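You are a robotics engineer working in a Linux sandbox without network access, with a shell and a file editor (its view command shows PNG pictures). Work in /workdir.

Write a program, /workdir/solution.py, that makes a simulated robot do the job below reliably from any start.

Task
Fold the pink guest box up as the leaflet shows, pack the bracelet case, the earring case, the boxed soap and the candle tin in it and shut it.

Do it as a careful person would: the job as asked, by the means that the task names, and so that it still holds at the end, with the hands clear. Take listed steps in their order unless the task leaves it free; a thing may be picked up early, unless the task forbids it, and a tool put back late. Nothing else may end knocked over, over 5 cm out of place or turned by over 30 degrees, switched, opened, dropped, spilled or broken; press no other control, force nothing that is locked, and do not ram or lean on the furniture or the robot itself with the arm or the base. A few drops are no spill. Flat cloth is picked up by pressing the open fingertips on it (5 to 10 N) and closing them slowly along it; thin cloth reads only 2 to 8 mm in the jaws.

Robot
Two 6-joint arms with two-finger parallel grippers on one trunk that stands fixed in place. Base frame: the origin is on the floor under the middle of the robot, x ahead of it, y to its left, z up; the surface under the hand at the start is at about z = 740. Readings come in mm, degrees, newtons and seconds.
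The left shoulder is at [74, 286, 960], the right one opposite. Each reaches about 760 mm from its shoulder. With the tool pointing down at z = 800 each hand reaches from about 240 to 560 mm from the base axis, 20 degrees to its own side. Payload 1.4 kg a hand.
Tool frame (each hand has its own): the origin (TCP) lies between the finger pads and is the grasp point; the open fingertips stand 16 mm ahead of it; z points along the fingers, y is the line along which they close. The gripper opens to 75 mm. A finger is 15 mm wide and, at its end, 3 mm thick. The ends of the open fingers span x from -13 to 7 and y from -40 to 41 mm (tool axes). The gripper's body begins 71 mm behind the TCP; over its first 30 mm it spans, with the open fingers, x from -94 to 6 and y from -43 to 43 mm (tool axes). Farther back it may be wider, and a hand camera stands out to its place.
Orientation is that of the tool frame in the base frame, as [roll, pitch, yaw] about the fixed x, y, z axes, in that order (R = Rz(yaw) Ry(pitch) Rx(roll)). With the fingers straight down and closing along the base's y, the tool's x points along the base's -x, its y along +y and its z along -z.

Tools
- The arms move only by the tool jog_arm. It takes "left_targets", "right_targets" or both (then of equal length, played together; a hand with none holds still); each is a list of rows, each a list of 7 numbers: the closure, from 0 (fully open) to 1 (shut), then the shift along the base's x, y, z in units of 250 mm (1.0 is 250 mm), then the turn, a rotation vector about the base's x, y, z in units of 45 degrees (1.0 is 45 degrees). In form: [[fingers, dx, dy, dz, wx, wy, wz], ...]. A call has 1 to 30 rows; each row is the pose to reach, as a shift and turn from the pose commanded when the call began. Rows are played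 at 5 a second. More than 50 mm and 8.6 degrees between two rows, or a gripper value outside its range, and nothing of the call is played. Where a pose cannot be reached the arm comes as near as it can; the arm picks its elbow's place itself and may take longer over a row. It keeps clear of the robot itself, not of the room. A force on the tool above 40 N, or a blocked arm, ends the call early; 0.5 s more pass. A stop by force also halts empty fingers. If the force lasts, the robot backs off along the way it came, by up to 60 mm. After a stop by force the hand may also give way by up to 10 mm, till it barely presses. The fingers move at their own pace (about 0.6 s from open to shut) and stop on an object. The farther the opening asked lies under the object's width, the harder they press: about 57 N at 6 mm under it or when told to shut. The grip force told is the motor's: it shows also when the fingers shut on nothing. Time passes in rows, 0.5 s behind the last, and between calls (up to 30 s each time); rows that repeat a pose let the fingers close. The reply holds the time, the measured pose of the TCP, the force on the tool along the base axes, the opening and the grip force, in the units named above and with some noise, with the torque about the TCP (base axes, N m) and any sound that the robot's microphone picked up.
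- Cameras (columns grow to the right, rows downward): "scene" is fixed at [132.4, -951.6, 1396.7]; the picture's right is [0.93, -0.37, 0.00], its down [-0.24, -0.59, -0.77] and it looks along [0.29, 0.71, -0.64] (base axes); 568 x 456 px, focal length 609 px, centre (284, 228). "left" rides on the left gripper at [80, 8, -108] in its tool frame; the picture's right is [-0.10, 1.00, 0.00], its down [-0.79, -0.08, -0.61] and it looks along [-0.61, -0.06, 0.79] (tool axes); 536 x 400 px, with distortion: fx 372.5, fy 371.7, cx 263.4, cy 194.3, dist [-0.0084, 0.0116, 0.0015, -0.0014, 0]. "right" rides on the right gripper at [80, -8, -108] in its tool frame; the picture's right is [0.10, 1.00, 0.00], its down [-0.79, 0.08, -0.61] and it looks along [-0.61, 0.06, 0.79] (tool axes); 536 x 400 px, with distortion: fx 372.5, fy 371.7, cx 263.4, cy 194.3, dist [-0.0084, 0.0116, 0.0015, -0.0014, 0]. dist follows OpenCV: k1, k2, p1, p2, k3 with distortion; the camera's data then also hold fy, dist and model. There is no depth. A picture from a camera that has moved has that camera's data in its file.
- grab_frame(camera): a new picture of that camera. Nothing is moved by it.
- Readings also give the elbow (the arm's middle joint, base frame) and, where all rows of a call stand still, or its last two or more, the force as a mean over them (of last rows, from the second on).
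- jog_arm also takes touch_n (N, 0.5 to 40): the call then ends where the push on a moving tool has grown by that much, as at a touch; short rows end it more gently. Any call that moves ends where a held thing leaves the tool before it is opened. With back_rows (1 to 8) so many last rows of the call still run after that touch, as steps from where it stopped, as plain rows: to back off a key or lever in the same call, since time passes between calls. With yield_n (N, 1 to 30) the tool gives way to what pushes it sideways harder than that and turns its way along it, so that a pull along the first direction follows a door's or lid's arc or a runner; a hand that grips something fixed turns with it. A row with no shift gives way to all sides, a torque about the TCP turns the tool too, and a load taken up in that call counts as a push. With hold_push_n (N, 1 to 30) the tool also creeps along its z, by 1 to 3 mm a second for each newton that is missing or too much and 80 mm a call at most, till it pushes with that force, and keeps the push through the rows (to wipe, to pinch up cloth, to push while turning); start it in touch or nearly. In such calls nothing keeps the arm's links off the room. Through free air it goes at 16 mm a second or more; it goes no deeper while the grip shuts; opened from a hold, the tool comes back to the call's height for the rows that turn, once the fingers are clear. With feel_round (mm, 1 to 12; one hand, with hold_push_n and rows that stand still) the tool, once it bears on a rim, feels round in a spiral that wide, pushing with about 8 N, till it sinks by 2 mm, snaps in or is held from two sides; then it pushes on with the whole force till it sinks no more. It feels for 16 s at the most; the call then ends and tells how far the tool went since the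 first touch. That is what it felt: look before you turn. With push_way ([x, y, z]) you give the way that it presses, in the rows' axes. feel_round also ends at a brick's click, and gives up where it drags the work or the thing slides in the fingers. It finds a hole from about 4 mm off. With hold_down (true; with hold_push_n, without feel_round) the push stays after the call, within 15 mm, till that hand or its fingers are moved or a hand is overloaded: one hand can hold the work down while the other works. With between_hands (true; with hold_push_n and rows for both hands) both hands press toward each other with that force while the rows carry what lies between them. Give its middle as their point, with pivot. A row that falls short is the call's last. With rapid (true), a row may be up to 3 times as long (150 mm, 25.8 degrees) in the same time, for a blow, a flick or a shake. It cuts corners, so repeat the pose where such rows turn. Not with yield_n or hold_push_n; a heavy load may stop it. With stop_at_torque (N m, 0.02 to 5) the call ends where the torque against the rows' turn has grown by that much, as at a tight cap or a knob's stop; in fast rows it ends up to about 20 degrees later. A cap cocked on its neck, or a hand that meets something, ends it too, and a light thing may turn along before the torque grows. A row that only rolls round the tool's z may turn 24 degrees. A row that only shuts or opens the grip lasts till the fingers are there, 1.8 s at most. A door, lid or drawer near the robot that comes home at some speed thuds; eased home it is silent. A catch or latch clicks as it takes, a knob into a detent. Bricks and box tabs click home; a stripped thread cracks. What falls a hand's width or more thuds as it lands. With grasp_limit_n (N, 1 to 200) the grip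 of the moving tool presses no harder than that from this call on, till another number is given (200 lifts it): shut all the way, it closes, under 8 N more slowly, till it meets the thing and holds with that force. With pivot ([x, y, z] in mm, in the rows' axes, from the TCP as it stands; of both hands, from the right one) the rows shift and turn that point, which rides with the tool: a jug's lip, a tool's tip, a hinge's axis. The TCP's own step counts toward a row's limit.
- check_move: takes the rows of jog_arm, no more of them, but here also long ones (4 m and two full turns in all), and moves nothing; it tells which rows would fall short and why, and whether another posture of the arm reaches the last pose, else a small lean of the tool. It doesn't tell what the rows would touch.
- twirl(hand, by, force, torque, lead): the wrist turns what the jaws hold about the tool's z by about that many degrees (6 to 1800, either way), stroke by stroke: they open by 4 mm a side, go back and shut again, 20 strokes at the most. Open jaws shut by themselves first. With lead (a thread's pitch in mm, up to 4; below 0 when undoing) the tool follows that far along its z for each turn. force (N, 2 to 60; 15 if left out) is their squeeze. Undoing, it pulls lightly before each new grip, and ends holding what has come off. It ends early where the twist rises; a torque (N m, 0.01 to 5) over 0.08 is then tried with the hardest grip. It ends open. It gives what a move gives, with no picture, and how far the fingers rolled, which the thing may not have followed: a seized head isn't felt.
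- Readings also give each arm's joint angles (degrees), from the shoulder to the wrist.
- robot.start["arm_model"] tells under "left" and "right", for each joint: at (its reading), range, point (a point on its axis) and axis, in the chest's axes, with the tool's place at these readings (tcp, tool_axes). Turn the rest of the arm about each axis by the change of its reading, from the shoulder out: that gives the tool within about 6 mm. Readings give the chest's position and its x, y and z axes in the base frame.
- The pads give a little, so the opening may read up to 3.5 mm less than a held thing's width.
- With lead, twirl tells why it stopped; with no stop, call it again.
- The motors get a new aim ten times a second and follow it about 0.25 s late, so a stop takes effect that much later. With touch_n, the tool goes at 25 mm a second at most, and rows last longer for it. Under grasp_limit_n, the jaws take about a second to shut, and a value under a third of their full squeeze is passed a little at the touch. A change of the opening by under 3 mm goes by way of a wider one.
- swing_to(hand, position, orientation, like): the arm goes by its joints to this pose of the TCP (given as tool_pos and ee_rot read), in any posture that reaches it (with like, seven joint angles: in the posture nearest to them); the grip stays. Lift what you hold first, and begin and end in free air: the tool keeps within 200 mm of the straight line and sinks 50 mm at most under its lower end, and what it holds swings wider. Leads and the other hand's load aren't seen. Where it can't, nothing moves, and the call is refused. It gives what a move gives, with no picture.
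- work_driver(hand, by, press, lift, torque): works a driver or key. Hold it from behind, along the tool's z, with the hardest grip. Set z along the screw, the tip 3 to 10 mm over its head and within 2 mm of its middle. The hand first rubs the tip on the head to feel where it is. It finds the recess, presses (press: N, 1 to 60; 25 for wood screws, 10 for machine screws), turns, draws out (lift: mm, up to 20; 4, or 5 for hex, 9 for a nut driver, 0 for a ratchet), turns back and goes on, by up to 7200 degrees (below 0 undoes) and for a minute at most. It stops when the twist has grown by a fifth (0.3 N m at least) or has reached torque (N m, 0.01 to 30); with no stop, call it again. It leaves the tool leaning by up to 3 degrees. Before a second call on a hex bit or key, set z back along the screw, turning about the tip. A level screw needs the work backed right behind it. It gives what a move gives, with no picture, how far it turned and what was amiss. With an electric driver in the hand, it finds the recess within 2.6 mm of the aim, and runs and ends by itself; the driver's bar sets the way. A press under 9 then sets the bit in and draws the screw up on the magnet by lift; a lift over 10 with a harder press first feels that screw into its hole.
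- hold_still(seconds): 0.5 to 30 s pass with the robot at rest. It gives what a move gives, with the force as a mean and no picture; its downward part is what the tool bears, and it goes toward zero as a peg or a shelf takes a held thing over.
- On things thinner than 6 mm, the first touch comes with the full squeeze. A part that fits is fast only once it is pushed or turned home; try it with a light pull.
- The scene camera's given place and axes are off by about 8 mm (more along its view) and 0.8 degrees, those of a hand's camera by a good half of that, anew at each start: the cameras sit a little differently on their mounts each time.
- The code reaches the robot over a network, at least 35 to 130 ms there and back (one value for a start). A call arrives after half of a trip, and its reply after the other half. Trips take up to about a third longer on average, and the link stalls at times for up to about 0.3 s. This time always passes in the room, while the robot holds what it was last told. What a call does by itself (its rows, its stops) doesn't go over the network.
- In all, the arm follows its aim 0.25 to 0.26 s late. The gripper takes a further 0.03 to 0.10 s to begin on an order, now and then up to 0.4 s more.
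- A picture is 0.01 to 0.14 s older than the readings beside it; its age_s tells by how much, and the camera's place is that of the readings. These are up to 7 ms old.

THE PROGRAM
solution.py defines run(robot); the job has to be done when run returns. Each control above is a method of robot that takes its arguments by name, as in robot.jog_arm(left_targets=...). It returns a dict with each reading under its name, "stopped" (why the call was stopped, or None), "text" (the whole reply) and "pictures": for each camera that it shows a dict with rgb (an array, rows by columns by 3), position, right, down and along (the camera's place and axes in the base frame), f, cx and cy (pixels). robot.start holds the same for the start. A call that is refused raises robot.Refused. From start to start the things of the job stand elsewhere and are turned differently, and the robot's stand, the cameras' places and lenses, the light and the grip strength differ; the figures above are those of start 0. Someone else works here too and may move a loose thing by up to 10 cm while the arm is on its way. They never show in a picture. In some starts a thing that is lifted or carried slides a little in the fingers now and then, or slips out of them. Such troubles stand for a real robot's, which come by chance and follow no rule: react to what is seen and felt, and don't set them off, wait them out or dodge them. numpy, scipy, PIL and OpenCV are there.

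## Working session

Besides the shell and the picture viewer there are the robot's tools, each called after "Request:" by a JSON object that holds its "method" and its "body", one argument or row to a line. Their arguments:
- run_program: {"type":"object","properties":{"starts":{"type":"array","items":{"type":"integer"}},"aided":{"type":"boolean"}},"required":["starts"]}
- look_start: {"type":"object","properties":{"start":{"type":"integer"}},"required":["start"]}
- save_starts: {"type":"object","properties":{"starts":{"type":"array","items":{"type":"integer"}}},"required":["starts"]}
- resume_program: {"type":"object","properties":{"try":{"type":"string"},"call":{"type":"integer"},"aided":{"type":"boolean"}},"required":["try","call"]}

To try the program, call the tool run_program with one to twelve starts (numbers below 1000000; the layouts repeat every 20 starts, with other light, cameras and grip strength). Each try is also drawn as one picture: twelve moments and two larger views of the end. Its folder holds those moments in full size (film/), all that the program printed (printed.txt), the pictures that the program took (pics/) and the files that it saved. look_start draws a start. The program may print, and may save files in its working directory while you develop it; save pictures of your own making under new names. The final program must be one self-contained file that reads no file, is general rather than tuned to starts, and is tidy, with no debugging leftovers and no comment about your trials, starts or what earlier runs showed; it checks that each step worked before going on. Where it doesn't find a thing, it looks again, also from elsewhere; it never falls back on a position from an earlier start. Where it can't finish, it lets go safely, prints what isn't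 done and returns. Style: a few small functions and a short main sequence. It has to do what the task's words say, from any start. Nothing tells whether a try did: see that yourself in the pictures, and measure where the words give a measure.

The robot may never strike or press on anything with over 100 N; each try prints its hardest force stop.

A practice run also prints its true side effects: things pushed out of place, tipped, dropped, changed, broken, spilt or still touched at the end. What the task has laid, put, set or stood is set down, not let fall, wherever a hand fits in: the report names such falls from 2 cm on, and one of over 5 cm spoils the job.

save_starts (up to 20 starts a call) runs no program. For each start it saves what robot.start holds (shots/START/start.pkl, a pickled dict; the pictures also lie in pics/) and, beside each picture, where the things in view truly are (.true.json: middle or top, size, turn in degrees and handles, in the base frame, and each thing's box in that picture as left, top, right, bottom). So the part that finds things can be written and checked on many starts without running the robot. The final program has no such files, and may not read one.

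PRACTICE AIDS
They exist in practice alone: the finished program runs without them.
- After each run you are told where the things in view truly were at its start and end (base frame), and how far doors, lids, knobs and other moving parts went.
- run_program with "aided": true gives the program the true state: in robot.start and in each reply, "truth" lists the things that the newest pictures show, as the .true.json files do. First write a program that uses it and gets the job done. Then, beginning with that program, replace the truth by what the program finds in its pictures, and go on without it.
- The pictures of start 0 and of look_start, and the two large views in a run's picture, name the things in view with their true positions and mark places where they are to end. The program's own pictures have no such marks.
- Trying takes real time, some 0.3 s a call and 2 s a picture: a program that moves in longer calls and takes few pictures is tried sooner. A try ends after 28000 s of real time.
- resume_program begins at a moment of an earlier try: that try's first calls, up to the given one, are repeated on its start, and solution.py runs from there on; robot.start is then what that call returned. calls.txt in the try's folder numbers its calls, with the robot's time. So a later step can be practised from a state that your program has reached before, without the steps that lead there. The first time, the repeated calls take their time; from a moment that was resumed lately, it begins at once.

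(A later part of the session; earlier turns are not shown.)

```bash
cd /workdir; cat p/a_geom.py p/b_arm.py
```

```text
"""Folds the pink guest box, packs it and shuts it.

Places are in mm, angles in degrees.  The world frame is that of the flat blank as first
seen: origin on top of the middle of its floor, y toward the front wall, x away from the robot.
"""
from collections import namedtuple
from contextlib import suppress
from functools import cached_property
from itertools import count, product

import cv2
import numpy as np
from scipy import ndimage
from scipy.spatial.transform import Rotation

X, Y, Z = np.eye(3)
NONE = np.zeros(3)
FAR_OFF = np.array([-999 * Z])


class Failed(Exception):
    """A step could not be done."""


class HeldUp(Failed):
    """A move ended early."""


class NoRoom(Failed):
    """The hands cannot get at something where it is."""


# ---------------------------------------------------------------- geometry

def vec(*values):
    return np.array(values, float)


def norm(v):
    return float(np.linalg.norm(v))


def sin(a):
    return np.sin(np.radians(a))


def cos(a):
    return np.cos(np.radians(a))


def atan2(y, x):
    return np.degrees(np.arctan2(y, x))


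def turn(v):
    """Rotation matrix of a rotation vector in degrees."""
    return cv2.Rodrigues(np.radians(np.asarray(v, float)))[0]


def turn_of(R):
    return np.degrees(Rotation.from_matrix(R).as_rotvec())


def down(yaw=0., tilt=0., toward=0.):
    """Tool pointing down, its camera on the side opposite to yaw, its tip leading by tilt toward an azimuth."""
    return turn(vec(sin(toward), -cos(toward), 0) * tilt) @ turn(Z * yaw) @ np.diag([-1., 1, -1])


# ---------------------------------------------------------------- the blank

def mirrored(half):
    return half + [(-x, y) for x, y in half[::-1]]


def flat_panels():
    """name: (parent, point on its crease, direction away from the parent, outline) in the flat blank."""
    panels = {
        'floor': (None, (0, 0), (0, 1), mirrored([(86.5, -91.6), (86.5, 91.6)])),
        'front': ('floor', (0, 91.6), (0, 1), mirrored([(86.5, 91.6), (86.5, 144.6)])),
        'ridge': ('front', (0, 144.6), (0, 1), mirrored([(84, 144.6), (84, 151.3)])),
        'inner': ('ridge', (0, 151.3), (0, 1), mirrored([(84, 151.3), (81, 202.4), (63, 202.4), (61, 205.4),
                                                         (31, 205.4), (29, 202.4)])),
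        'back': ('floor', (0, -91.6), (0, -1), mirrored([(86.5, -144.8), (86.5, -91.6)])),
        'lid': ('back', (0, -144.8), (0, -1), mirrored([(82.2, -318), (82.2, -144.8)])),
        'flap': ('lid', (0, -318), (0, -1), mirrored([(66, -364.2), (78, -318)]))}
    wing = [(82.2, -149.5), (82.2, -312.5), (127.8, -294.4), (127.8, -198), (115.5, -176.4), (99.8, -157.4)]
    ear = [(89.5, 88), (138, 88), (138, 128), (128, 148.2), (89.5, 148.2)]
    for where, s in (('far', 1), ('near', -1)):
        side = where + ' side'
        panels[side] = ('floor', (s * 86.5, 0), (s, 0),
                        [(s * 86.5, -88), (s * 139.9, -88), (s * 139.9, 88), (s * 86.5, 88)][::s])
        panels[where + ' wing'] = ('lid', (s * 82.2, -245), (s, 0), [(s * x, y) for x, y in wing][::s])
        for end, e in (('front', 1), ('back', -1)):
            panels[f'{where} {end} ear'] = (side, (s * 114, e * 88), (0, e), [(s * x, e * y) for x, y in ear][::s * e])
    return {name: (parent, vec(*at, 0), vec(*out, 0), np.array([(*p, 0.) for p in outline]))
            for name, (parent, at, out, outline) in panels.items()}


PANELS = flat_panels()
CARD = 3.


def family(name):
    """A panel and all that hang on it."""
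    return [name] + [member for child in PANELS if PANELS[child][0] == name for member in family(child)]


class Box:
    """Where the blank lies and how far each crease is bent."""

    def __init__(self):
        self.at = np.zeros(3)
        self.yaw = 0.
        self.bend = dict.fromkeys(PANELS, 0.)

    def state(self, names):
        return vec(*self.at[:2], self.yaw, *(self.bend[name] for name in names))

    def varied(self, state, names):
        """The box at another place and yaw, and with other bends of the named creases."""
        box = Box()
        box.at, box.yaw, box.bend = vec(*state[:2], 0), state[2], {**self.bend, **dict(zip(names, state[3:]))}
        return box

    def way(self, *v):
        return turn(Z * self.yaw) @ vec(*v)

    def place(self, *p):
        return self.at + self.way(*p)

    def frames(self, **bends):
        """name: (R, t) that carry each panel from the flat blank to the world."""
        bend, frames = {**self.bend, **bends}, {None: (turn(Z * self.yaw), self.at)}
        for name, (parent, at, out, _) in PANELS.items():
            R, t = frames[parent]
            fold, hinge = turn(vec(out[1], -out[0], 0) * bend[name]), at - Z * CARD / 2
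            frames[name] = R @ fold, t + R @ (hinge - fold @ hinge)
        return frames

    def point(self, name, *p, **bends):
        """Where a point of the flat blank has come to."""
        R, t = self.frames(**bends)[name]
        return R @ vec(*p) + t

    def rims(self, names=PANELS, **bends):
        """Points along the edges of some panels."""
        frames, points = self.frames(**bends), []
        for name in names:
            (R, t), outline = frames[name], PANELS[name][3]
            for a, b in zip(outline, np.roll(outline, -1, 0)):
                points.append(np.linspace(a, b, int(norm(b - a) / 10) + 2) @ R.T + t)
        return np.vstack(points)


class Item:
    """One of the things to pack: its middle, and its axes along its length, width and height."""

    def __init__(self, name, size, tint, place):
        self.name, self.size, self.tint, self.place = name, vec(*size), tint, place
        self.at, self.R = None, np.eye(3)
        self.seat = None  # its middle and axes in the hand that holds it
        self.round = 'tin' in name
        self.period = 1 if self.round else 90 if size[0] == size[1] else 180  # it looks the same when turned by this

    def outline(self, step=8):
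        """Points round the item at half its height, in its own axes."""
        if self.round:
            return np.array([(cos(a), sin(a), 0) for a in np.arange(0, 360, 2.25 * step)]) * self.size / 2
        corners = np.array([(1, 1, 0), (-1, 1, 0), (-1, -1, 0), (1, -1, 0)]) * self.size / 2
        return np.vstack([np.linspace(a, b, int(norm(b - a) / step) + 1, endpoint=False)
                          for a, b in zip(corners, np.roll(corners, -1, 0))])

    def rim(self):
        """Points on its top."""
        if self.at is None:
            return np.zeros((0, 3))
        return np.vstack([self.outline() * k + Z * self.size[2] / 2 for k in (1, .5)]) @ self.R.T + self.at


def things_to_pack():
    """The items: their sizes, their shares of red and of blue against the card's, and their places in the box."""
    return [Item('bracelet case', (115, 40, 22), (-.22, -.14), (0, 2)),
            Item('earring case', (46, 46, 26), (-.24, .07), (-36, -49)),
            Item('boxed soap', (65, 42, 22), (-.33, -.13), (0, 49)),
            Item('candle tin', (54, 54, 26), (-.16, -.3), (32, -52))]


def distance(a, b):
    """Least distance between two sets of points, seen from above."""
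    return np.linalg.norm(a[:, None, :2] - b[:, :2], axis=2).min(initial=999)


def heading(R):
    return atan2(R[1, 0], R[0, 0])


# ---------------------------------------------------------------- the arms

LOWEST, HIGHEST = vec(-148, -88, 2, -88, 2, -118), vec(173, 118, 175, 88, 178, 118)
STIFFNESS = vec(1.35, 1.35, 1.35, .2, .2, .2)  # N m per degree
LASH = vec(.155, .03, .03, .07, .04, .04)  # how far a joint trails its reading
TIP = vec(0, 0, 15.5)
OPEN = 75.
BOARD = 752.  # about how high the blank lies
# Errors of an arm's readings: base shift and turn, joint offsets, camera shift and turn, sag per N m.
USUAL_ERRORS = np.r_[np.zeros(18), 0, .03, .03, .4, .65, 0]
ERROR_SPREAD = vec(25, 25, 8, 1.2, 1.2, 4, .5, 2, 2, 3, 3, 3, 5, 5, 5, .45, .45, .45, .001, .05, .1, .3, .2, .001)
# Balls that cover an arm: link, centre, radius, and 1 for a pair on the fingers, 2 for a fixed pair.
BALLS = [(6, 5, 4, 13, 1, 1), (6, -5, 17, -13, 1, 1), (6, 2, 21, -45, 6, 1), (6, -24, 14, -34, 1, 1),
         (6, -69, 15, -47, 4, 1), (6, -23, 21, -67, 3, 1), (6, 1, 32, -76, 4, 2), (6, -83, 35, -83, 5, 2),
         (6, -40, 37, -86, 5, 2), (6, -42, 0, -135, 24, 0), (6, -45, 0, -152, 30, 0), (6, 90, 0, -118, 8, 0),
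         (6, 35, 0, -111, 8, 0), (4, -60, 0, 0, 35, 0), (4, 0, 0, -5, 32, 0), (3, 8, 0, 8, 43, 0),
         (2, 0, 0, 0, 45, 0)] + [(2, -60, 0, z, 34, 0) for z in (50, 100, 150, 200)]
BALLS = np.array([(link, x, y * s, z, r, s * (pair == 1)) for link, x, y, z, r, pair in BALLS
                  for s in ((1, -1) if pair else (1,))], float)
RADII = BALLS[:, 4]
TRUNK = np.array(list(product(np.linspace(-60, 163, 8), range(-420, 421, 30), (784, 864))))

# What a hand is to do: the place midway between its fingertips, its orientation and opening, the force
# that it exerts and where along the closing line, and in how many rows it gets there (0: by the distance).
Aim = namedtuple('Aim', 'p R width force lever rows', defaults=(OPEN, NONE, 0., 0))


class Arm:
    """Kinematics of one arm, with the errors of its readings as calibrated."""

    def __init__(self, name):
        self.name, self.sign = name, 1. if name == 'right' else -1.
        s = self.sign
        self.axes = np.array([Z * s, Y, Y, Y, X * s, Z * s])
        self.pivots = np.array([[60, 0, 960], [80, 0, 960], [80, 0, 1224], [20, 0, 1469], [20, 0, 1543],
                                [20, 0, 1578], [64, 0, 1709.3]]) - Y * 300 * s
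        self.mount = vec(80, -8 * s, -108), turn(-Z * 5.57 * s) @ turn(-Y * 37.58) @ turn(Z * 90)
        self.base = np.eye(3), BOARD * Z
        self.errors = USUAL_ERRORS
        self.travel = np.zeros(6)
        self.q = self.aim = self.card = None

    def links(self, q):
        """Orientation and origin of each link, the tool last, in the base frame."""
        R, t, Rs, ts = np.eye(3), NONE, [], []
        for axis, pivot, angle in zip(self.axes, self.pivots, q - vec(0, 0, 0, 0, 90, 0)):
            ts.append(R @ pivot + t)
            R = R @ turn(axis * angle)
            t = ts[-1] - R @ pivot
            Rs.append(R)
        return np.array(Rs + [R]), np.array(ts + [R @ self.pivots[6] + t])

    def pose(self, q):
        Rs, ts = self.links(q)
        return ts[6], Rs[6]

    def angles(self, p, R):
        """Joint angles for a pose of the TCP in the base frame, and the reach that is left."""
        x, y, z = p - R @ vec(44, 0, 166.3) - self.pivots[0]
        M = turn(-Z * atan2(y, x)) @ R
        pitch = atan2(M[0, 2], M[2, 2]) % 360
        r, z = np.hypot(x, y) - 20 - 74 * sin(pitch), z - 74 * cos(pitch)
        elbow = np.degrees(np.arccos(np.clip((r * r + z * z - 264 ** 2 - 252.24 ** 2) / (2 * 264 * 252.24), -1, 1)))
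        shoulder = atan2(r, z) - atan2(252.24 * sin(elbow), 264 + 252.24 * cos(elbow))
        q = vec(self.sign * atan2(y, x), shoulder, elbow + 13.76, pitch - shoulder - elbow - 13.76,
                90 - self.sign * np.degrees(np.arcsin(np.clip(M[1, 2], -1, 1))), self.sign * atan2(M[1, 0], M[1, 1]))
        return q, 512 - np.hypot(r, z)

    def torques(self, q, loads):
        """Joint torques of forces, given as (last joint that bears it, place, force)."""
        Rs, ts = self.links(q)
        axes, torques = np.einsum('kij,kj->ki', Rs[:6], self.axes), np.zeros(6)
        for last, place, force in loads(Rs, ts):
            torques[:last + 1] += (np.cross(force, axes) * (place - ts[:6])).sum(1)[:last + 1] / 1000
        return torques

    def weight(self, q):
        return self.torques(q, lambda Rs, ts: [
            (1, (ts[1] + ts[2]) / 2, -12.75 * Z), (2, (ts[2] + ts[3]) / 2, -9.81 * Z), (3, ts[3], -3.92 * Z),
            (4, ts[4], -3.92 * Z), (5, ts[6] + Rs[6] @ vec(-44, 0, -100), -7.85 * Z)])

    def to_world(self, errors=None):
        e = self.errors if errors is None else errors
        R = turn(e[3:6]) @ self.base[0].T
        return R, e[:3] - R @ self.base[1]

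    def tool(self, q, travel=0., errors=None, weight=None):
        """Where the tool truly is in the world at these readings."""
        e = self.errors if errors is None else errors
        p, R = self.pose(q + e[6:12] + e[18:] * (self.weight(q) if weight is None else weight) - LASH * travel)
        B, t = self.to_world(e)
        return B @ p + t, B @ R

    def camera(self, q, travel, errors=None, weight=None):
        e = self.errors if errors is None else errors
        p, R = self.tool(q, travel, e, weight)
        return p + R @ (self.mount[0] + e[12:15]), R @ turn(e[15:18]) @ self.mount[1]

    def solve(self, aim):
        """True joint angles at an aim, those to command for it, and the room left to the arm's limits."""
        B, t = self.to_world()
        true, reach = self.angles(B.T @ (aim.p - aim.R @ TIP - t), B.T @ aim.R)
        q = true - self.errors[6:12]
        q = q - self.errors[18:] * self.weight(q)
        if aim.force.any():
            point = TIP + Y * aim.lever
            q = q + self.torques(true, lambda Rs, ts: [(5, ts[6] + Rs[6] @ point, B.T @ aim.force)]) / STIFFNESS
        return true, q, min(3 * reach, 3 * min((q - LOWEST).min(), (HIGHEST - q).min(), q[2] - 22))

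    def balls(self, q, width):
        Rs, ts = self.links(q)
        link = BALLS[:, 0].astype(int)
        return np.einsum('kij,kj->ki', Rs[link], BALLS[:, 1:4] + BALLS[:, 5:] * Y * width / 2) + ts[link]

    def room(self, pairs):
        """How far the balls of the arm, as it lies and as commanded, are from the trunk, the leaflet and the table."""
        B, t = self.to_world()
        trunk = np.hypot(np.maximum(pairs[..., 0] - 155, 0), np.maximum(abs(pairs[..., 2] - 823) - 39, 0))
        x, y, z = np.moveaxis(pairs[..., 0, :, :] @ B.T + t, -1, 0)
        leaflet = np.maximum((235 - x) * cos(20) + z * sin(20), y - 170)
        return min((trunk - RADII).min() - 12, (leaflet - RADII).min() - 8, (z - RADII)[..., BALLS[:, 5] == 0].min() - 8)

    def survey(self, aims, things=None):
        """The room that the arm has by itself through these aims, and its balls as it lies and as commanded."""
        room, balls = 99., []
        for aim in aims:
            true, q, slack = self.solve(aim)
            if slack < 0:
                return slack - 100, None
            pair = np.array([self.balls(true, aim.width), self.balls(q, aim.width)])
            room = min(room, slack + 5, self.room(pair))
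            if things is not None:
                room = min(room, hand_gap(aim, things) + 5)
            balls.append(pair)
        return room, np.array(balls)


def hand_gap(aim, points):
    """Least distance from the fingers, the gripper's body and the camera to some points."""
    x, y, z = ((points - aim.p) @ aim.R + TIP).T
    up, out = 15.5 - z, abs(y) - aim.width / 2
    finger = np.max([-up, x - 7, (-x - 6 - .93 * up) * .73, -out, out - np.maximum(2 + .16 * up, .37 * up - 1.2),
                     up - 87], 0)
    body = np.max([z + 71, -z - 230, x - 6, -94 - x, abs(y) - 45], 0)
    camera = np.max([z + 88, -z - 145, x - 105, -x, abs(y) - 32], 0)
    return min(finger.min(), body.min(), camera.min())


def arm_gap(a, b):
    """Least distance between two arms, each given by its balls at several aims."""
    gaps = np.linalg.norm(a[:, None, :, :, None] - b[None, :, :, None], axis=-1) - RADII[:, None] - RADII
    return gaps.min() - 14


def between(a, b, t):
    return Aim(a.p + (b.p - a.p) * t, turn(turn_of(b.R @ a.R.T) * t) @ a.R, a.width + (b.width - a.width) * t,
               a.force + (b.force - a.force) * t, a.lever + (b.lever - a.lever) * t)


def raised(aim, height):
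    return aim._replace(p=vec(*aim.p[:2], max(aim.p[2], height)), force=NONE, rows=0)


class Robot:
    """Moves the two arms by aims in the world frame."""

    def __init__(self, link):
        self.link, self.reading = link, link.start
        self.left, self.right = Arm('left'), Arm('right')
        self.box = Box()
        self.items = things_to_pack()
        self.clicks, self.holder = 0, None
        for arm in (self.left, self.right):
            self.settle(arm)

    def other(self, arm):
        return self.left if arm is self.right else self.right

    def nearer(self, place):
        """The arm on whose side a place lies."""
        return self.left if place[1] > self.box.at[1] - 30 else self.right

    def width(self, arm):
        return self.reading[arm.name + '_width']

    def joints(self, arm):
        R = Rotation.from_euler('xyz', self.reading[arm.name + '_ee_rot'], degrees=True).as_matrix()
        return arm.angles(vec(*self.reading[arm.name + '_tool_pos']), R)[0]

    def now(self, arm):
        p, R = arm.tool(self.joints(arm), arm.travel)
        return Aim(p + R @ TIP, R, min(OPEN, self.width(arm)))

    def settle(self, arm):
        """Takes the measured pose as the commanded one."""
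        arm.q, arm.aim = self.joints(arm), self.now(arm)

    def heed(self, reading):
        """Takes a reply in, and raises HeldUp if the robot was stopped."""
        self.reading = reading
        self.clicks += reading['text'].count('click')
        if reading['stopped']:
            for arm in (self.left, self.right):
                self.settle(arm)
            raise HeldUp(reading['stopped'])

    def play(self, arm, rows, **options):
        """Plays rows of (joint angles, opening), cut to the length that the robot takes."""
        steps, q, longest = [], arm.q, 2.8 if options.get('rapid') else 1
        for goal, width in rows:
            for n in count(1):
                way = [q + (goal - q) * k / n for k in range(n + 1)]
                poses = [arm.pose(q) for q in way]
                if all(max(norm(p1 - p0) / 44, norm(turn_of(R1 @ R0.T)) / 8.1) < longest
                       for (p0, R0), (p1, R1) in zip(poses, poses[1:])):
                    break
            steps += [(q, width) for q in way[1:]]
            q = goal
        for first in range(0, len(steps), 30):
            (p0, R0), targets = arm.pose(arm.q), []
            for q, width in steps[first:first + 30]:
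                p, R = arm.pose(q)
                targets.append([float(np.clip(1 - width / OPEN, 0, 1)), *((p - p0) / 250).tolist(),
                                *(turn_of(R @ R0.T) / 45).tolist()])
                arm.travel, arm.q = np.clip(arm.travel + (q - arm.q) / .4, -1, 1), q
            self.heed(self.link.jog_arm(**{arm.name + '_targets': targets}, **options))
            if 'out of reach' in self.reading['text']:
                self.settle(arm)
                raise HeldUp(f'the {arm.name} arm fell short')

    def trace(self, arm, start, aims, pace=14):
        """Rows along straight lines through the aims."""
        rows = []
        for aim in aims:
            n = aim.rows or int(max(norm(aim.p - start.p) / pace, norm(turn_of(aim.R @ start.R.T)) / 7.5,
                                    norm(aim.force - start.force) / 6) + 1)
            for k in range(1, n + 1):
                step = between(start, aim, k / n)
                _, q, slack = arm.solve(step)
                if slack < -8:
                    raise NoRoom(f'the {arm.name} arm does not reach')
                rows.append((q, step.width))
            start = aim
        return rows

    def move(self, arm, *aims, pace=14, **options):
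        rows = self.trace(arm, arm.aim, aims, pace)
        arm.aim = aims[-1]._replace(rows=0)
        self.play(arm, rows, **options)

    def shut(self, arm, force, *aims):
        """Shuts the jaws with a limited force, moving through the aims or else at rest."""
        rows = self.trace(arm, arm.aim, aims or [arm.aim._replace(rows=3)])
        arm.aim = (aims[-1] if aims else arm.aim)._replace(width=0., rows=0)
        self.play(arm, [(q, 0.) for q, _ in rows], grasp_limit_n=force)

    def swing(self, arm, aim):
        """Goes to an aim in free air by an absolute command, so that the commanded pose is known exactly."""
        q = arm.solve(aim)[1]
        p, R = arm.pose(q)
        try:
            self.heed(self.link.swing_to(hand=arm.name, position=p.tolist(), like=np.insert(q, 2, 0).tolist(),
                                         orientation=Rotation.from_matrix(R).as_euler('xyz', degrees=True).tolist()))
        except self.link.Refused:
            raise HeldUp(f'the {arm.name} arm could not swing') from None
        arm.q, arm.aim = q, aim._replace(width=arm.aim.width, rows=0)

    def home_in(self, arm):
        """Shifts the command until the hand stands at its aim; gives the shift."""
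        aim, shift = arm.aim, NONE
        for _ in range(3):
            miss = (aim.p - self.now(arm).p) * (1, 1, 0)
            if norm(miss) < 1.2:
                break
            shift = shift + miss
            self.move(arm, aim._replace(p=aim.p + shift, rows=2))
        note('   home', shift, aim.p - self.now(arm).p)
        return shift

    def wait(self, seconds):
        self.heed(self.link.hold_still(seconds=seconds))

    def free(self):
        """Lets go of the box, lifts both hands clear and makes their commanded poses known again."""
        for arm in sorted((self.left, self.right), key=lambda arm: norm(arm.aim.force)):
            loose = arm.aim._replace(width=0. if arm is self.holder else min(OPEN, self.width(arm) + 14), force=NONE, rows=4)
            self.move(arm, loose, self.highest(arm, loose, self.clearance(loose.p, loose.p)))
            self.swing(arm, arm.aim)

    def lying(self, arm):
        """The balls of an arm as it stands."""
        return np.array([[arm.balls(arm.solve(arm.aim)[0], arm.aim.width), arm.balls(arm.q, arm.aim.width)]])

    def in_world(self, arm):
        """The balls of an arm in the world."""
        B, t = arm.to_world()
        return self.lying(arm)[0, 0] @ B.T + t

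    def fly(self, arm, aim, over=None):
        """Up, across by the joints and down to the aim; round the other arm if that is in the way."""
        over = self.clearance(arm.aim.p, aim.p) if over is None else over
        start, end = self.highest(arm, arm.aim, over), self.highest(arm, aim, over)
        best = None
        for ahead, aside in ((0, 0), (40, 0), (0, 60), (40, 60), (0, 120), (80, 0)):
            detour = [a._replace(p=a.p + vec(ahead, -aside * arm.sign, 0)) for a in (start, end) if ahead or aside]
            _, qs, slacks = zip(*map(arm.solve, [start, *detour, end]))
            way = np.array([[arm.balls(a + (b - a) * t, max(aim.width, arm.aim.width))] * 2
                            for a, b in zip(qs, qs[1:]) for t in np.linspace(0, 1, 9)])
            room = min(arm_gap(way, self.lying(self.other(arm))), arm.room(way), *slacks[1:-1])
            if best is None or room > best[0] + 3:
                best = room, qs
            if room > 0:
                break
        loose = [arm.aim._replace(force=NONE)] if arm.aim.force.any() else []
        rows = self.trace(arm, arm.aim, loose + [start], 28) if start.p[2] > arm.aim.p[2] + 1 or loose else []
        rows += [(q, aim.width) for q in best[1][1:]]
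        if end.p[2] > aim.p[2] + 1:
            rows += self.trace(arm, end, [aim._replace(rows=0)], 22)
        arm.aim = aim._replace(rows=0)
        try:
            self.play(arm, rows)
        except HeldUp:
            if self.reading['stopped']:
                raise
            self.swing(arm, end)
            self.move(arm, aim._replace(rows=0))

    def clearance(self, a, b):
        """The height at which a hand passes over all that lies between two places."""
        points = self.things()
        near = np.linalg.norm(points[:, None, :2] - np.linspace(a, b, 9)[:, :2], axis=2).min(1) < 110
        return points[near, 2].max(initial=30) + 36

    @staticmethod
    def highest(arm, aim, height):
        """The aim raised to a height, or as near to it as the arm reaches."""
        while arm.solve(raised(aim, height))[2] < 0 and height > aim.p[2]:
            height -= 8
        return raised(aim, height)

    def in_base(self, arm):
        """Where the box is for an arm."""
        handy = vec(380, -60 * arm.sign, 800)
        return handy + (self.box.at - arm.tool(arm.angles(handy, down())[0])[0]) @ arm.to_world()[0]

    def rest(self, arm, aside=250):
        """The aim at which a hand waits beside the box."""
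        (B, t), (x, y, _) = arm.to_world(), self.in_base(arm)
        place = B @ vec(np.clip(x - 60, 290, 380), y - aside * arm.sign, 0) + t
        return Aim(vec(*place[:2], max(130, self.things()[:, 2].max() + 35)), B @ down(), arm.aim.width)

    def park(self, arm):
        rest = self.rest(arm)
        if norm(rest.p - arm.aim.p) > 30 or norm(turn_of(rest.R @ arm.aim.R.T)) > 10:
            self.fly(arm, rest)

    def park_both(self, first):
        for arm in (first, self.other(first)):
            self.park(arm)

    def things(self, box=True, but=None):
        """Points that a hand has to keep off."""
        rims = self.box.rims()
        return np.vstack([FAR_OFF, rims[(rims[:, 2] > 22) & box]] + [item.rim() for item in self.items if item is not but])

    def choose(self, plans, things=None, holds=None, least=-8, enough=18):
        """Of plans, given as (arm, aims), the one that leaves most room; with holds, also the other hand's aim.

        Without holds, the other hand steps aside if it has to."""
        best, others, near = (-np.inf, None, None, None), {}, self.things()
        for rank, (arm, aims) in enumerate(plans):
            if best[0] > enough - .01 * rank:
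                break
            other = self.other(arm)
            room, balls = arm.survey(aims[::max(1, len(aims) // 6)] + aims[-1:], things)
            if arm not in others and room > -50:
                ways = holds(other) if holds else [self.rest(other, d) for d in (250, 330, 420) if not other.aim.force.any()]
                others[arm] = [(99., self.lying(other), None)] * (not holds) + [(*other.survey([a], near), a) for a in ways]
            for place, (own, other_balls, hold) in enumerate(others.get(arm, ())):
                cost = .01 * (rank + place) + 3 * (place > 0 and not holds)
                if min(room, own, enough) - cost > max(best[0], -50):
                    score = min(room, own, arm_gap(balls, other_balls), enough) - cost
                    if score > best[0]:
                        best = score, arm, aims, hold
        room, arm, aims, hold = best
        if room < min(enough, 12) - 3.5: note('room', arm and arm.name, round(room, 2))
        if room < least:
            raise NoRoom('the hands have no room')
        if hold and not holds:
            self.fly(self.other(arm), hold)
        return arm, aims, hold
```

```bash
cd /workdir; cat p/c_see.py
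```

```text
# ---------------------------------------------------------------- pictures

def fit(misses, prior, spread, start=None, rounds=3):
    """Robust least squares with a prior; the misses come in units of their noise.  Gives values and covariance."""
    x = prior if start is None else start
    for _ in range(rounds):
        r = misses(x)
        J = np.array([misses(x + step) - r for step in np.diag(spread) / 1000]).T * 1000
        trust = 1 / (1 + (r / max(2, 2.5 * np.median(abs(r)))) ** 2)
        covariance = np.linalg.inv(J.T @ (J * trust[:, None]) + np.eye(len(x)))
        x = x - spread * (covariance @ (J.T @ (trust * r) + (x - prior) / spread))
    return x, covariance * np.outer(spread, spread)


def camera_pose(picture):
    u, _, v = np.linalg.svd(np.array([picture[axis] for axis in ('right', 'down', 'along')], float).T)
    return vec(*picture['position']), u @ v


def hand_hulls(width):
    """Corners of the two fingers and of the gripper's body in the tool frame, with a margin."""
    fingers = [[(x, s * (width / 2 + y), z) for xs, ys, z in (((-8, 9), (-3, 5), 18), ((-90, 9), (-3, 34), -71))
                for x in xs for y in ys] for s in (1, -1)]
    return [np.array(hull, float) for hull in fingers + [list(product((-94, 6), (-90, 90), (-66, -100)))]]


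class View:
    """A picture and the pose of its camera in the world."""

    def __init__(self, picture, p, R):
        self.p, self.R, self.picture = p, R, picture
        self.rgb = cv2.GaussianBlur(picture['rgb'].astype(np.float32), (0, 0), .8)
        red, green, blue = np.log(self.rgb + 10).transpose(2, 0, 1)
        self.tone = np.dstack([green, red - green, blue - green])
        self.pink = red - green + np.minimum(blue - green, 0)
        self.votes = np.clip((self.pink - .17) * 12, -1, 1)
        self.free = np.ones(red.shape, np.float32)

    def project(self, points, p=None, R=None):
        x, y, z = ((points - (self.p if p is None else p)) @ (self.R if R is None else R)).T
        x, y, picture = x / np.maximum(z, 5), y / np.maximum(z, 5), self.picture
        k1, k2, p1, p2 = picture.get('dist', [0] * 4)[:4]
        r = np.minimum(x * x + y * y, 2)
        k = 1 + k1 * r + k2 * r * r + 2 * (p1 * y + p2 * x)
        return np.array([picture['f'] * (x * k + p2 * r) + picture['cx'],
                         picture.get('fy', picture['f']) * (y * k + p1 * r) + picture['cy']]).T

    def hide(self, hull):
        hull = hull[(hull - self.p) @ self.R[:, 2] > 15]
        if len(hull):
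            cv2.fillConvexPoly(self.free, cv2.convexHull(self.project(hull).astype(np.int32)), 0)

    def read(self, image, pixels):
        """Values at some pixels; NaN where nothing is seen."""
        grid = pixels.reshape(len(pixels), -1, 2).astype(np.float32)
        values, free = (cv2.remap(layer, grid, None, cv2.INTER_LINEAR) for layer in (image, self.free))
        values[free < .99] = np.nan
        return values.reshape(pixels.shape[:-1] + image.shape[2:])

    def cells(self, pixels):
        """The rows and columns of some pixels, and whether something is seen there."""
        inside = np.clip(pixels + .5, 0, vec(*self.free.shape[::-1]) - 1)
        column, row = inside.astype(int).transpose(2, 0, 1)
        return row, column, (inside == pixels + .5).all(2) * self.free[row, column]

    @cached_property
    def lines(self):
        """How near each pixel is to a sharp edge, for three tolerances and twelve directions."""
        gx, gy = (cv2.Sobel(self.tone * np.float32((1, 2, 2)), -1, 1 - k, k) / 8 for k in (0, 1))
        a, b = (cv2.GaussianBlur(part.sum(2), (0, 0), 1) for part in (gx * gx - gy * gy, 2 * gx * gy))
        angle, steep = np.arctan2(b, a) / 2, np.hypot(a, b) ** .5
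        rows, columns = np.indices(steep.shape, np.float32)
        near, far = ([cv2.remap(steep, columns + d * np.cos(angle), rows + d * np.sin(angle), cv2.INTER_LINEAR)
                      for d in (-reach, reach)] for reach in (1, 4))
        sharp = np.maximum(steep - .8 * np.minimum(*far), 0) * (steep >= np.maximum(*near))
        sharp = np.uint8(255 * sharp ** 2 / (sharp ** 2 + .009 ** 2))
        ways = [sharp * (abs(np.sin(angle - np.pi * k / 12)) > .93) for k in range(12)]
        return {size: np.array([cv2.GaussianBlur(cv2.dilate(way, np.ones((size, size))), (0, 0), size / 3) for way in ways])
                for size in (3, 7, 13)}

    def across(self, points, alongs, outs):
        """Pixels of points on edges, and the directions in the picture along and across these edges."""
        pixels = self.project(points)
        along = self.project(points + alongs) - pixels
        along /= np.linalg.norm(along, axis=1, keepdims=True) + 1e-9
        normal = along[:, ::-1] * (1, -1)
        return pixels, along, normal * np.sign(((self.project(points + outs) - pixels) * normal).sum(1, keepdims=True))

    def drops(self, edges, reach):
        """How steeply the pink ends at steps across each edge."""
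        pixels, along, normal = self.across(*edges)
        steps = np.arange(-reach - 3, reach + 3.1, .5)
        line = pixels[:, None] + normal[:, None] * (steps[:, None] + .55)
        pink = sum(self.read(self.pink, line + along[:, None] * shift) for shift in (-2, 0, 2)) / 3
        return pixels, normal, steps[5:-5], -ndimage.gaussian_filter1d(pink, 1.6, order=1, truncate=3)[:, 5:-5] / .03

    def find_edges(self, edges, reach):
        """Which edges are seen within reach of where they are expected, their pixels and their normals."""
        pixels, normal, steps, drop = self.drops(edges, reach)
        peak = np.nan_to_num(np.minimum(drop, 1 + drop / 5) * np.exp(-(steps / reach / 1.3) ** 2))[:, 1:-1].argmax(1) + 1
        before, top, after = (drop[np.arange(len(peak)), peak + k] for k in (-1, 0, 1))
        offset = steps[peak] + np.clip((before - after) / np.minimum(before + after - 2 * top, -1e-6) / 4, -1.5, 1.5)
        found = (top > .6) & np.isfinite(offset)
        return found, (pixels + normal * offset[:, None])[found], normal[found]


# ---------------------------------------------------------------- seeing the box

def blank_map():
    """The number of the panel at each mm of the flat blank, counted from 1."""
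    numbers = np.zeros((800, 800), np.uint8)
    for number, (_, _, _, outline) in enumerate(PANELS.values(), 1):
        cv2.fillPoly(numbers, [np.round(outline[:, 1::-1] + 400).astype(np.int32)], number)
    return numbers


def blank_edges():
    """Points along the outlines of the flat panels: panel, place, directions along and out, is it cut, is it a slot's."""
    rows = []
    for number, outline in [*enumerate(panel[3] for panel in PANELS.values()), *((0, slot) for slot in SLOTS)]:
        for a, b in zip(outline, np.roll(outline, -1, 0)):
            along = (b - a) / norm(b - a)
            for point in np.linspace(a + 3 * along, b - 3 * along, int(norm(b - a) / 5) * (norm(b - a) > 9)):
                x, y, _ = np.round(point + 2.4 * np.cross(along, Z) + 400).astype(int)
                rows.append((number, point, along, np.cross(along, Z), BLANK[x, y] == 0, len(outline) == 2))
    return [np.array(column) for column in zip(*rows)]


SLOTS = [np.array([(30 * s, 85.7, 0), (65 * s, 85.7, 0)]) for s in (1, -1)]
BLANK = blank_map()
EDGES = blank_edges()


def depth(Rs, ts, eye, points):
    """Where the sight lines to some points first meet a panel, as shares of their lengths."""
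    start = np.einsum('kij,ki->kj', Rs, eye - ts)[:, None]
    ways = (points - eye) @ Rs
    shares = (-CARD / 2 - start[..., 2]) / (ways[..., 2] + 1e-9)
    x, y = np.clip(start[..., :2] + ways[..., :2] * shares[..., None] + 400.5, 0, 799).astype(int).transpose(2, 0, 1)
    return np.where((BLANK[x, y] == np.arange(1, len(Rs) + 1)[:, None]) & (shares > 0), shares, np.inf).min(0)


def stacked(box):
    return [np.array(column) for column in zip(*list(box.frames().values())[1:])]


def carried(frames, panel, flat):
    """Where some points of the flat panels have come to."""
    return np.einsum('kij,kj->ki', frames[0][panel], flat) + frames[1][panel]


def box_edges(box, eye, names=PANELS):
    """The edges where pink ends as seen from a place: their panels and flat places, and how they lie in the world."""
    Rs, ts = stacked(box)
    rolled = box.bend['ridge'] > 80
    wanted = np.array([name in names and not (rolled and ('front ear' in name or name == 'inner')) for name in PANELS])
    panel, flat, along, out, cut, slot = (column[wanted[EDGES[0]] & ~(EDGES[5] & rolled)] for column in EDGES)
    below = ((eye - ts) * Rs[:, :, 2]).sum(1)[panel] < -CARD / 2
    flat = flat - np.outer(below, Z) * CARD
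    flat = flat - np.outer(slot, 1.7 * np.ones(3)) * out
    point, along, out, back = (np.einsum('kij,kj->ki', Rs[panel], v) for v in (flat, along, out, np.outer(2 * below - 1, Z)))
    point = point + ts[panel]
    shown = depth(Rs, ts, eye, point) > 1 - 2.5 / np.linalg.norm(point - eye, axis=1)
    beside = np.cross(along, point - eye)
    beside *= np.sign((beside * (out + .2 * back)).sum(1, keepdims=True)) / np.linalg.norm(beside, axis=1, keepdims=True)
    bare = np.isinf(depth(Rs, ts, eye, point + 2.4 * beside)) & np.isinf(depth(Rs, ts, eye, point + 7 * beside))
    keep = shown & (bare | slot | cut & ((out * (eye - point)).sum(1) > .4 * np.linalg.norm(point - eye, axis=1)))
    return panel[keep], flat[keep], (point[keep], along[keep], beside[keep])


def search_blank(views, box, reach, turns):
    """Slides and turns the flat blank to where it best covers the pink in the pictures."""
    steps = np.arange(-reach - 400, reach + 400, 4.)
    grid = np.stack([*np.meshgrid(steps, steps, indexing='ij'), np.zeros((len(steps),) * 2)], -1) + box.at
    votes = sum(np.nan_to_num(view.read(view.votes, view.project(grid)))
                for view in views)
    best = (-np.inf,)
    for yaw in box.yaw + turns:
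        shape = ndimage.rotate(BLANK[::4, ::4] > 0, yaw, reshape=False, order=0)
        pattern = 2. * shape - ndimage.binary_dilation(shape, iterations=9)
        scores = cv2.matchTemplate(votes.astype(np.float32), pattern.astype(np.float32), cv2.TM_CCORR)
        best = max(best, (scores.max() / shape.sum(), yaw, np.unravel_index(scores.argmax(), scores.shape)))
    return best[0], box.at + vec(*best[2], 0) * 4 - (X + Y) * reach, best[1]


def place_camera(view, box, reaches):
    """Corrects a camera's pose by the edges of the flat blank; gives its covariance, or None if they do not fit."""
    p, R, x = view.p, view.R, np.zeros(6)
    for reach in reaches:
        edges = box_edges(box, view.p)[2]
        found, pixels, normals = view.find_edges(edges, reach)
        if found.sum() < 50:
            return None

        def misses(x):
            return ((view.project(edges[0][found], p + x[:3], turn(x[3:]) @ R) - pixels) * normals).sum(1) / max(.3, reach / 16)

        x, covariance = fit(misses, np.zeros(6), vec(30, 30, 30, 4, 4, 4), x)
        view.p, view.R = p + x[:3], turn(x[3:]) @ R
    expected = np.isfinite(view.read(view.pink, view.project(edges[0]))).sum()
    if (abs(misses(x)) < 4).sum() < .66 * expected: note('   camera', x, expected, (abs(misses(x)) < 4).sum(), np.median(abs(misses(x))).round(2))
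    return covariance * 12 if (abs(misses(x)) < 4).sum() > .6 * expected else None


def take(robot, arm):
    """A picture of a hand's camera, with what the hands hide left out."""
    picture = robot.link.grab_frame(camera=arm.name)['pictures'][arm.name]
    p, R = camera_pose(picture)
    R = R @ arm.mount[1].T
    q = arm.angles(p - R @ arm.mount[0], R)[0]
    view = View(picture, *arm.camera(q, arm.travel))
    view.q, view.card = q, arm.card
    p, R = arm.tool(q, arm.travel)
    for hulls in zip(hand_hulls(robot.width(arm)), hand_hulls(robot.width(arm) if arm is robot.holder else arm.aim.width)):
        view.hide(np.vstack(hulls) @ R.T + p)
    B, t = arm.to_world()
    view.hide(TRUNK @ B.T + t)
    for centre, radius in zip(robot.in_world(robot.other(arm)), RADII + 14):
        view.hide(centre + radius * np.array([(cos(a), sin(a), 0) for a in range(0, 360, 45)]) @ view.R.T)
    record(robot, arm, view)
    return view


def viewpoint(arm, target, yaw, tilt, toward, distance):
    """The aim at which a hand's camera has a target in the middle of its free view."""
    R = down(yaw, tilt, toward)
    return Aim(target - R @ (arm.mount[0] + vec(-sin(25), 0, cos(25)) * distance - TIP), R, 0.)


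def in_sight(arm, aim, target):
    """Whether the trunk leaves the view from an aim to a target and its surroundings free."""
    B, t = arm.to_world()
    eye, target = (aim.p + aim.R @ (arm.mount[0] - TIP) - t) @ B, (target - t) @ B
    return np.interp(TRUNK[-1, 2], (target[2], eye[2]), (target[0], eye[0])) > TRUNK[-1, 0] + 45


def find_blank(robot):
    """Makes the flat blank the world frame."""
    arms = sorted((robot.left, robot.right), key=lambda arm: -arm.sign * arm.aim.p[1])
    for ahead, aside in ((300, 190), (360, 110), (280, 330)):
        for arm in arms:
            robot.fly(arm, Aim(vec(ahead, -aside * arm.sign, 215), down(15 * arm.sign), 0.), 0)
            note('   offset', robot.joints(arm) - arm.q)
            robot.swing(arm, arm.aim)
            note('   offset', robot.joints(arm) - arm.q)
        views = [take(robot, arm) for arm in arms]
        picture = robot.link.grab_frame(camera='scene')['pictures']['scene']
        p, R = camera_pose(picture)
        views.append(View(picture, p - BOARD * Z, R))
        views[-1].free[views[-1].rgb.max(2) < 105] = 0
        robot.box.at = vec(400, 0, 0)
        score, at, yaw = search_blank(views, robot.box, 400, np.arange(-40, 41, 2.))
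        note('blank', score, at, yaw)
        if score > .5:
            robot.box.at = np.zeros(3)
            for arm in arms:
                arm.base = turn(Z * yaw), at + BOARD * Z
                robot.settle(arm)
            return
    raise Failed('the blank was not found')


def calibrate(robot, arm):
    """Finds the errors of an arm's readings from pictures of the flat blank."""
    dice, aims, sights, tints = np.random.default_rng(1), [], [], []
    for yaw in np.linspace(-95, 95, 12) * arm.sign:
        for _ in range(300):
            target = vec(dice.uniform(-110, 110), dice.uniform(-150, 150) - 60 - 70 * arm.sign, 0)
            aim = viewpoint(arm, target, yaw + dice.uniform(-30, 30), dice.uniform(0, 38), dice.uniform(0, 360),
                            dice.uniform(250, 360))
            room, balls = arm.survey([aim])
            if aim.p[2] > 75 and room > 20 and in_sight(arm, aim, target) and arm_gap(balls, robot.lying(robot.other(arm))) > 30:
                aims.append(aim)
                break

    def misses(errors):
        poses = [arm.camera(q, travel, errors, weight) for q, travel, weight, *_ in sights]
        return np.concatenate([scale @ np.r_[p - at, turn_of(R @ axes.T)] for (p, R), (*_, at, axes, scale) in zip(poses, sights)])

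    for aim in aims:
        robot.fly(arm, aim, 0)
        view = take(robot, arm)
        if len(sights) < 3:
            _, at, yaw = search_blank([view], robot.box, 80, np.arange(-8, 9, 2.))
            view.p, view.R = turn(-Z * yaw) @ (view.p - at), turn(-Z * yaw) @ view.R
        covariance = place_camera(view, robot.box, (30, 30, 20, 12, 8, 5, 3, 3))
        if covariance is not None:
            scale = np.linalg.cholesky(np.linalg.inv(covariance + np.diag([.35 ** 2] * 3 + [.09 ** 2] * 3))).T
            sights.append((view.q, arm.travel, arm.weight(view.q), view.p, view.R, scale))
            tints.append(view.tone[view.votes * view.free > .9][::20, 1:])
            arm.errors, _ = fit(misses, USUAL_ERRORS, ERROR_SPREAD, arm.errors, 4)
    if len(sights) < 6:
        raise Failed(f'the {arm.name} camera does not see the blank well')
    note(arm.name, len(sights), np.array2string(arm.errors, precision=2), np.sqrt((misses(arm.errors).reshape(-1, 6) ** 2).mean(1)))
    arm.aim, arm.card = robot.now(arm), np.median(np.vstack(tints), 0)


def look(robot, arm, target, yaw, distance=310):
    """Takes a picture of a target from about this yaw and distance."""
    leans = [(0, 0)] + list(product((15, 30), (0, 90 * arm.sign, 180))) + [(45, 0)]
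    aims = [viewpoint(arm, target, yaw + more, *lean, distance - less)
            for less, more, lean in product((0, 40, 80), (0, -25, 25, -50, 50), leans)]
    aims.sort(key=lambda aim: not in_sight(arm, aim, target))
    _, (aim,), _ = robot.choose([(arm, [aim]) for aim in aims if aim.p[2] > 60], robot.things(), enough=12)
    robot.fly(arm, aim)
    return take(robot, arm)


def cover(view, box):
    """How well the box covers the pink in a picture, in pixels."""
    shape = np.zeros(view.pink.shape, np.uint8)
    for R, t, panel in zip(*stacked(box), PANELS.values()):
        corners = view.project((panel[3] - Z * CARD / 2) @ R.T + t)
        cv2.fillPoly(shape, [np.round(corners * 8).astype(np.int32)], 1, shift=3)
    return float((view.votes * view.free)[shape > 0].sum())


def edge_votes(view, box, names):
    """For each edge point of some panels, whether the pink ends there: from -1 to 1, and 0 if it is not in sight."""
    edges = box_edges(box, view.p, names)[2]
    return np.nan_to_num(np.clip(view.drops(edges, 2)[3].max(1) - .8, -.6, 1)) if len(edges[0]) else np.zeros(0)


def search_box(box, views, names):
    """The state of the box that roughly fits some pictures."""
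    def score(x, moving=()):
        trial = box.varied(x, names)
        return sum(cover(view, trial) / 30 + (edge_votes(view, trial, moving).sum() if moving else 0) for view in views)

    guess = x = box.state(names)
    for step in (24, 8, 3):
        for _ in range(8):
            ways = [x] + [x + np.r_[way, np.zeros(len(names))] * step * sign for sign in (1, -1)
                          for way in (X, Y, Z / 4, np.r_[box.way(-1, 0, 0)[:2], .25])]
            x = max(ways, key=score)
            if x is ways[0]:
                break
        for k, name in enumerate(names, 3):
            bends = np.arange(-70 if 'ear' in name else 0, 125, 2.5 if step < 5 else 5)
            x = max((np.r_[x[:k], bend, x[k + 1:]] for bend in bends),
                    key=lambda x: score(x, family(name) * (step < 5)) - abs(x[k] - guess[k]) / 15)
    return x


def fit_box(box, views, names):
    """Fits the box and the named creases to some pictures; gives it, and the share of its edges that then fit."""
    x, shifts = search_box(box, views, names), np.zeros(2 * len(views))
    for reach in (8, 5, 3, 3):
        sights = []
        for view in views:
            panel, flat, edges = box_edges(box.varied(x, names), view.p)
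            found, pixels, normals = view.find_edges(edges, reach)
            sights.append((view, panel[found], flat[found], pixels, normals))

        def misses(x):
            frames = stacked(box.varied(x, names))
            return np.concatenate([((view.project(carried(frames, panel, flat)) + shift - pixels) * normals).sum(1) / .7
                                   for (view, panel, flat, pixels, normals), shift
                                   in zip(sights, x[3 + len(names):].reshape(-1, 2))] + [[0]])

        x, _ = fit(misses, np.r_[x[:3 + len(names)], shifts], np.r_[8, 8, 3, [10] * len(names), shifts + .7])
    box = box.varied(x, names)
    votes = np.concatenate([edge_votes(view, box, PANELS) for view in views])
    return box, (votes > 0).sum() / ((votes != 0).sum() + 12)


def outlooks(robot, arm, names):
    """Aims from which a camera could judge the box and the named creases, and the information that each would give."""
    box, dice, found = robot.box, np.random.default_rng(2), []
    middle, balls = box.rims(names or ['floor']).mean(0), robot.in_world(robot.other(arm))
    nudged = [stacked(box.varied(box.state(names) + step, names)) for step in np.diag([1, 1, .4] + [1.5] * len(names))]
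    for _ in range(400):
        target = (3 * middle + box.at) / 4 + dice.uniform(-80, 80, 3) * (1, 1, 0)
        aim = viewpoint(arm, target, *dice.uniform((-100, 0, 0, 250), (100, 35, 360, 350)))
        if len(found) < 70 and aim.p[2] > 75 and in_sight(arm, aim, target) and arm.solve(aim)[2] > 12:
            eye = aim.p + aim.R @ (arm.mount[0] - TIP)
            panel, flat, (points, _, beside) = box_edges(box, eye)
            x, y, z = ((points - eye) @ aim.R @ arm.mount[1]).T
            free = (abs(x) < .68 * z) & (y > -.49 * z) & (y < np.minimum(1.2 * abs(x) - .25 * z, .28 * z))
            rays = (points - eye) / np.linalg.norm(points - eye, axis=1, keepdims=True)
            free &= (((balls - eye) ** 2).sum(1) - (rays @ (balls - eye).T) ** 2 > (RADII + 14) ** 2).all(1)
            J = np.array([((carried(frames, panel, flat) - points) * beside).sum(1) * free * 100 / z for frames in nudged])
            found.append((aim, J @ J.T))
    return found


def see(robot, arm, *names):
    """Looks where the box is and how the named creases are bent; from more sides while the pictures fit badly."""
    views, known, choices = [], np.eye(3 + len(names)) / 30, outlooks(robot, arm, names)
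    while len(views) < 4 and choices:
        def doubt(choice):
            again = sum(norm(view.p - choice[0].p - choice[0].R @ (arm.mount[0] - TIP)) < 90 for view in views)
            return np.trace(np.linalg.inv(known + choice[1])) * (1 + again + norm(turn_of(choice[0].R @ arm.aim.R.T)) / 200)

        choices.sort(key=doubt)
        _, (aim,), _ = robot.choose([(arm, [aim]) for aim, _ in choices], robot.things(), enough=12)
        known = known + next(told for choice, told in choices if choice is aim)
        robot.fly(arm, aim)
        TAG[0] = f'see {len(views)} ' + ','.join(names)
        views.append(take(robot, arm))
        if len(views) > 1:
            box, share = fit_box(robot.box, views, names)
            seen(robot, box, names, share, known)
            if share > .75 - .1 * len(views):
                robot.box.__dict__ = box.__dict__
                return
    raise Failed('the box does not look as expected')
```

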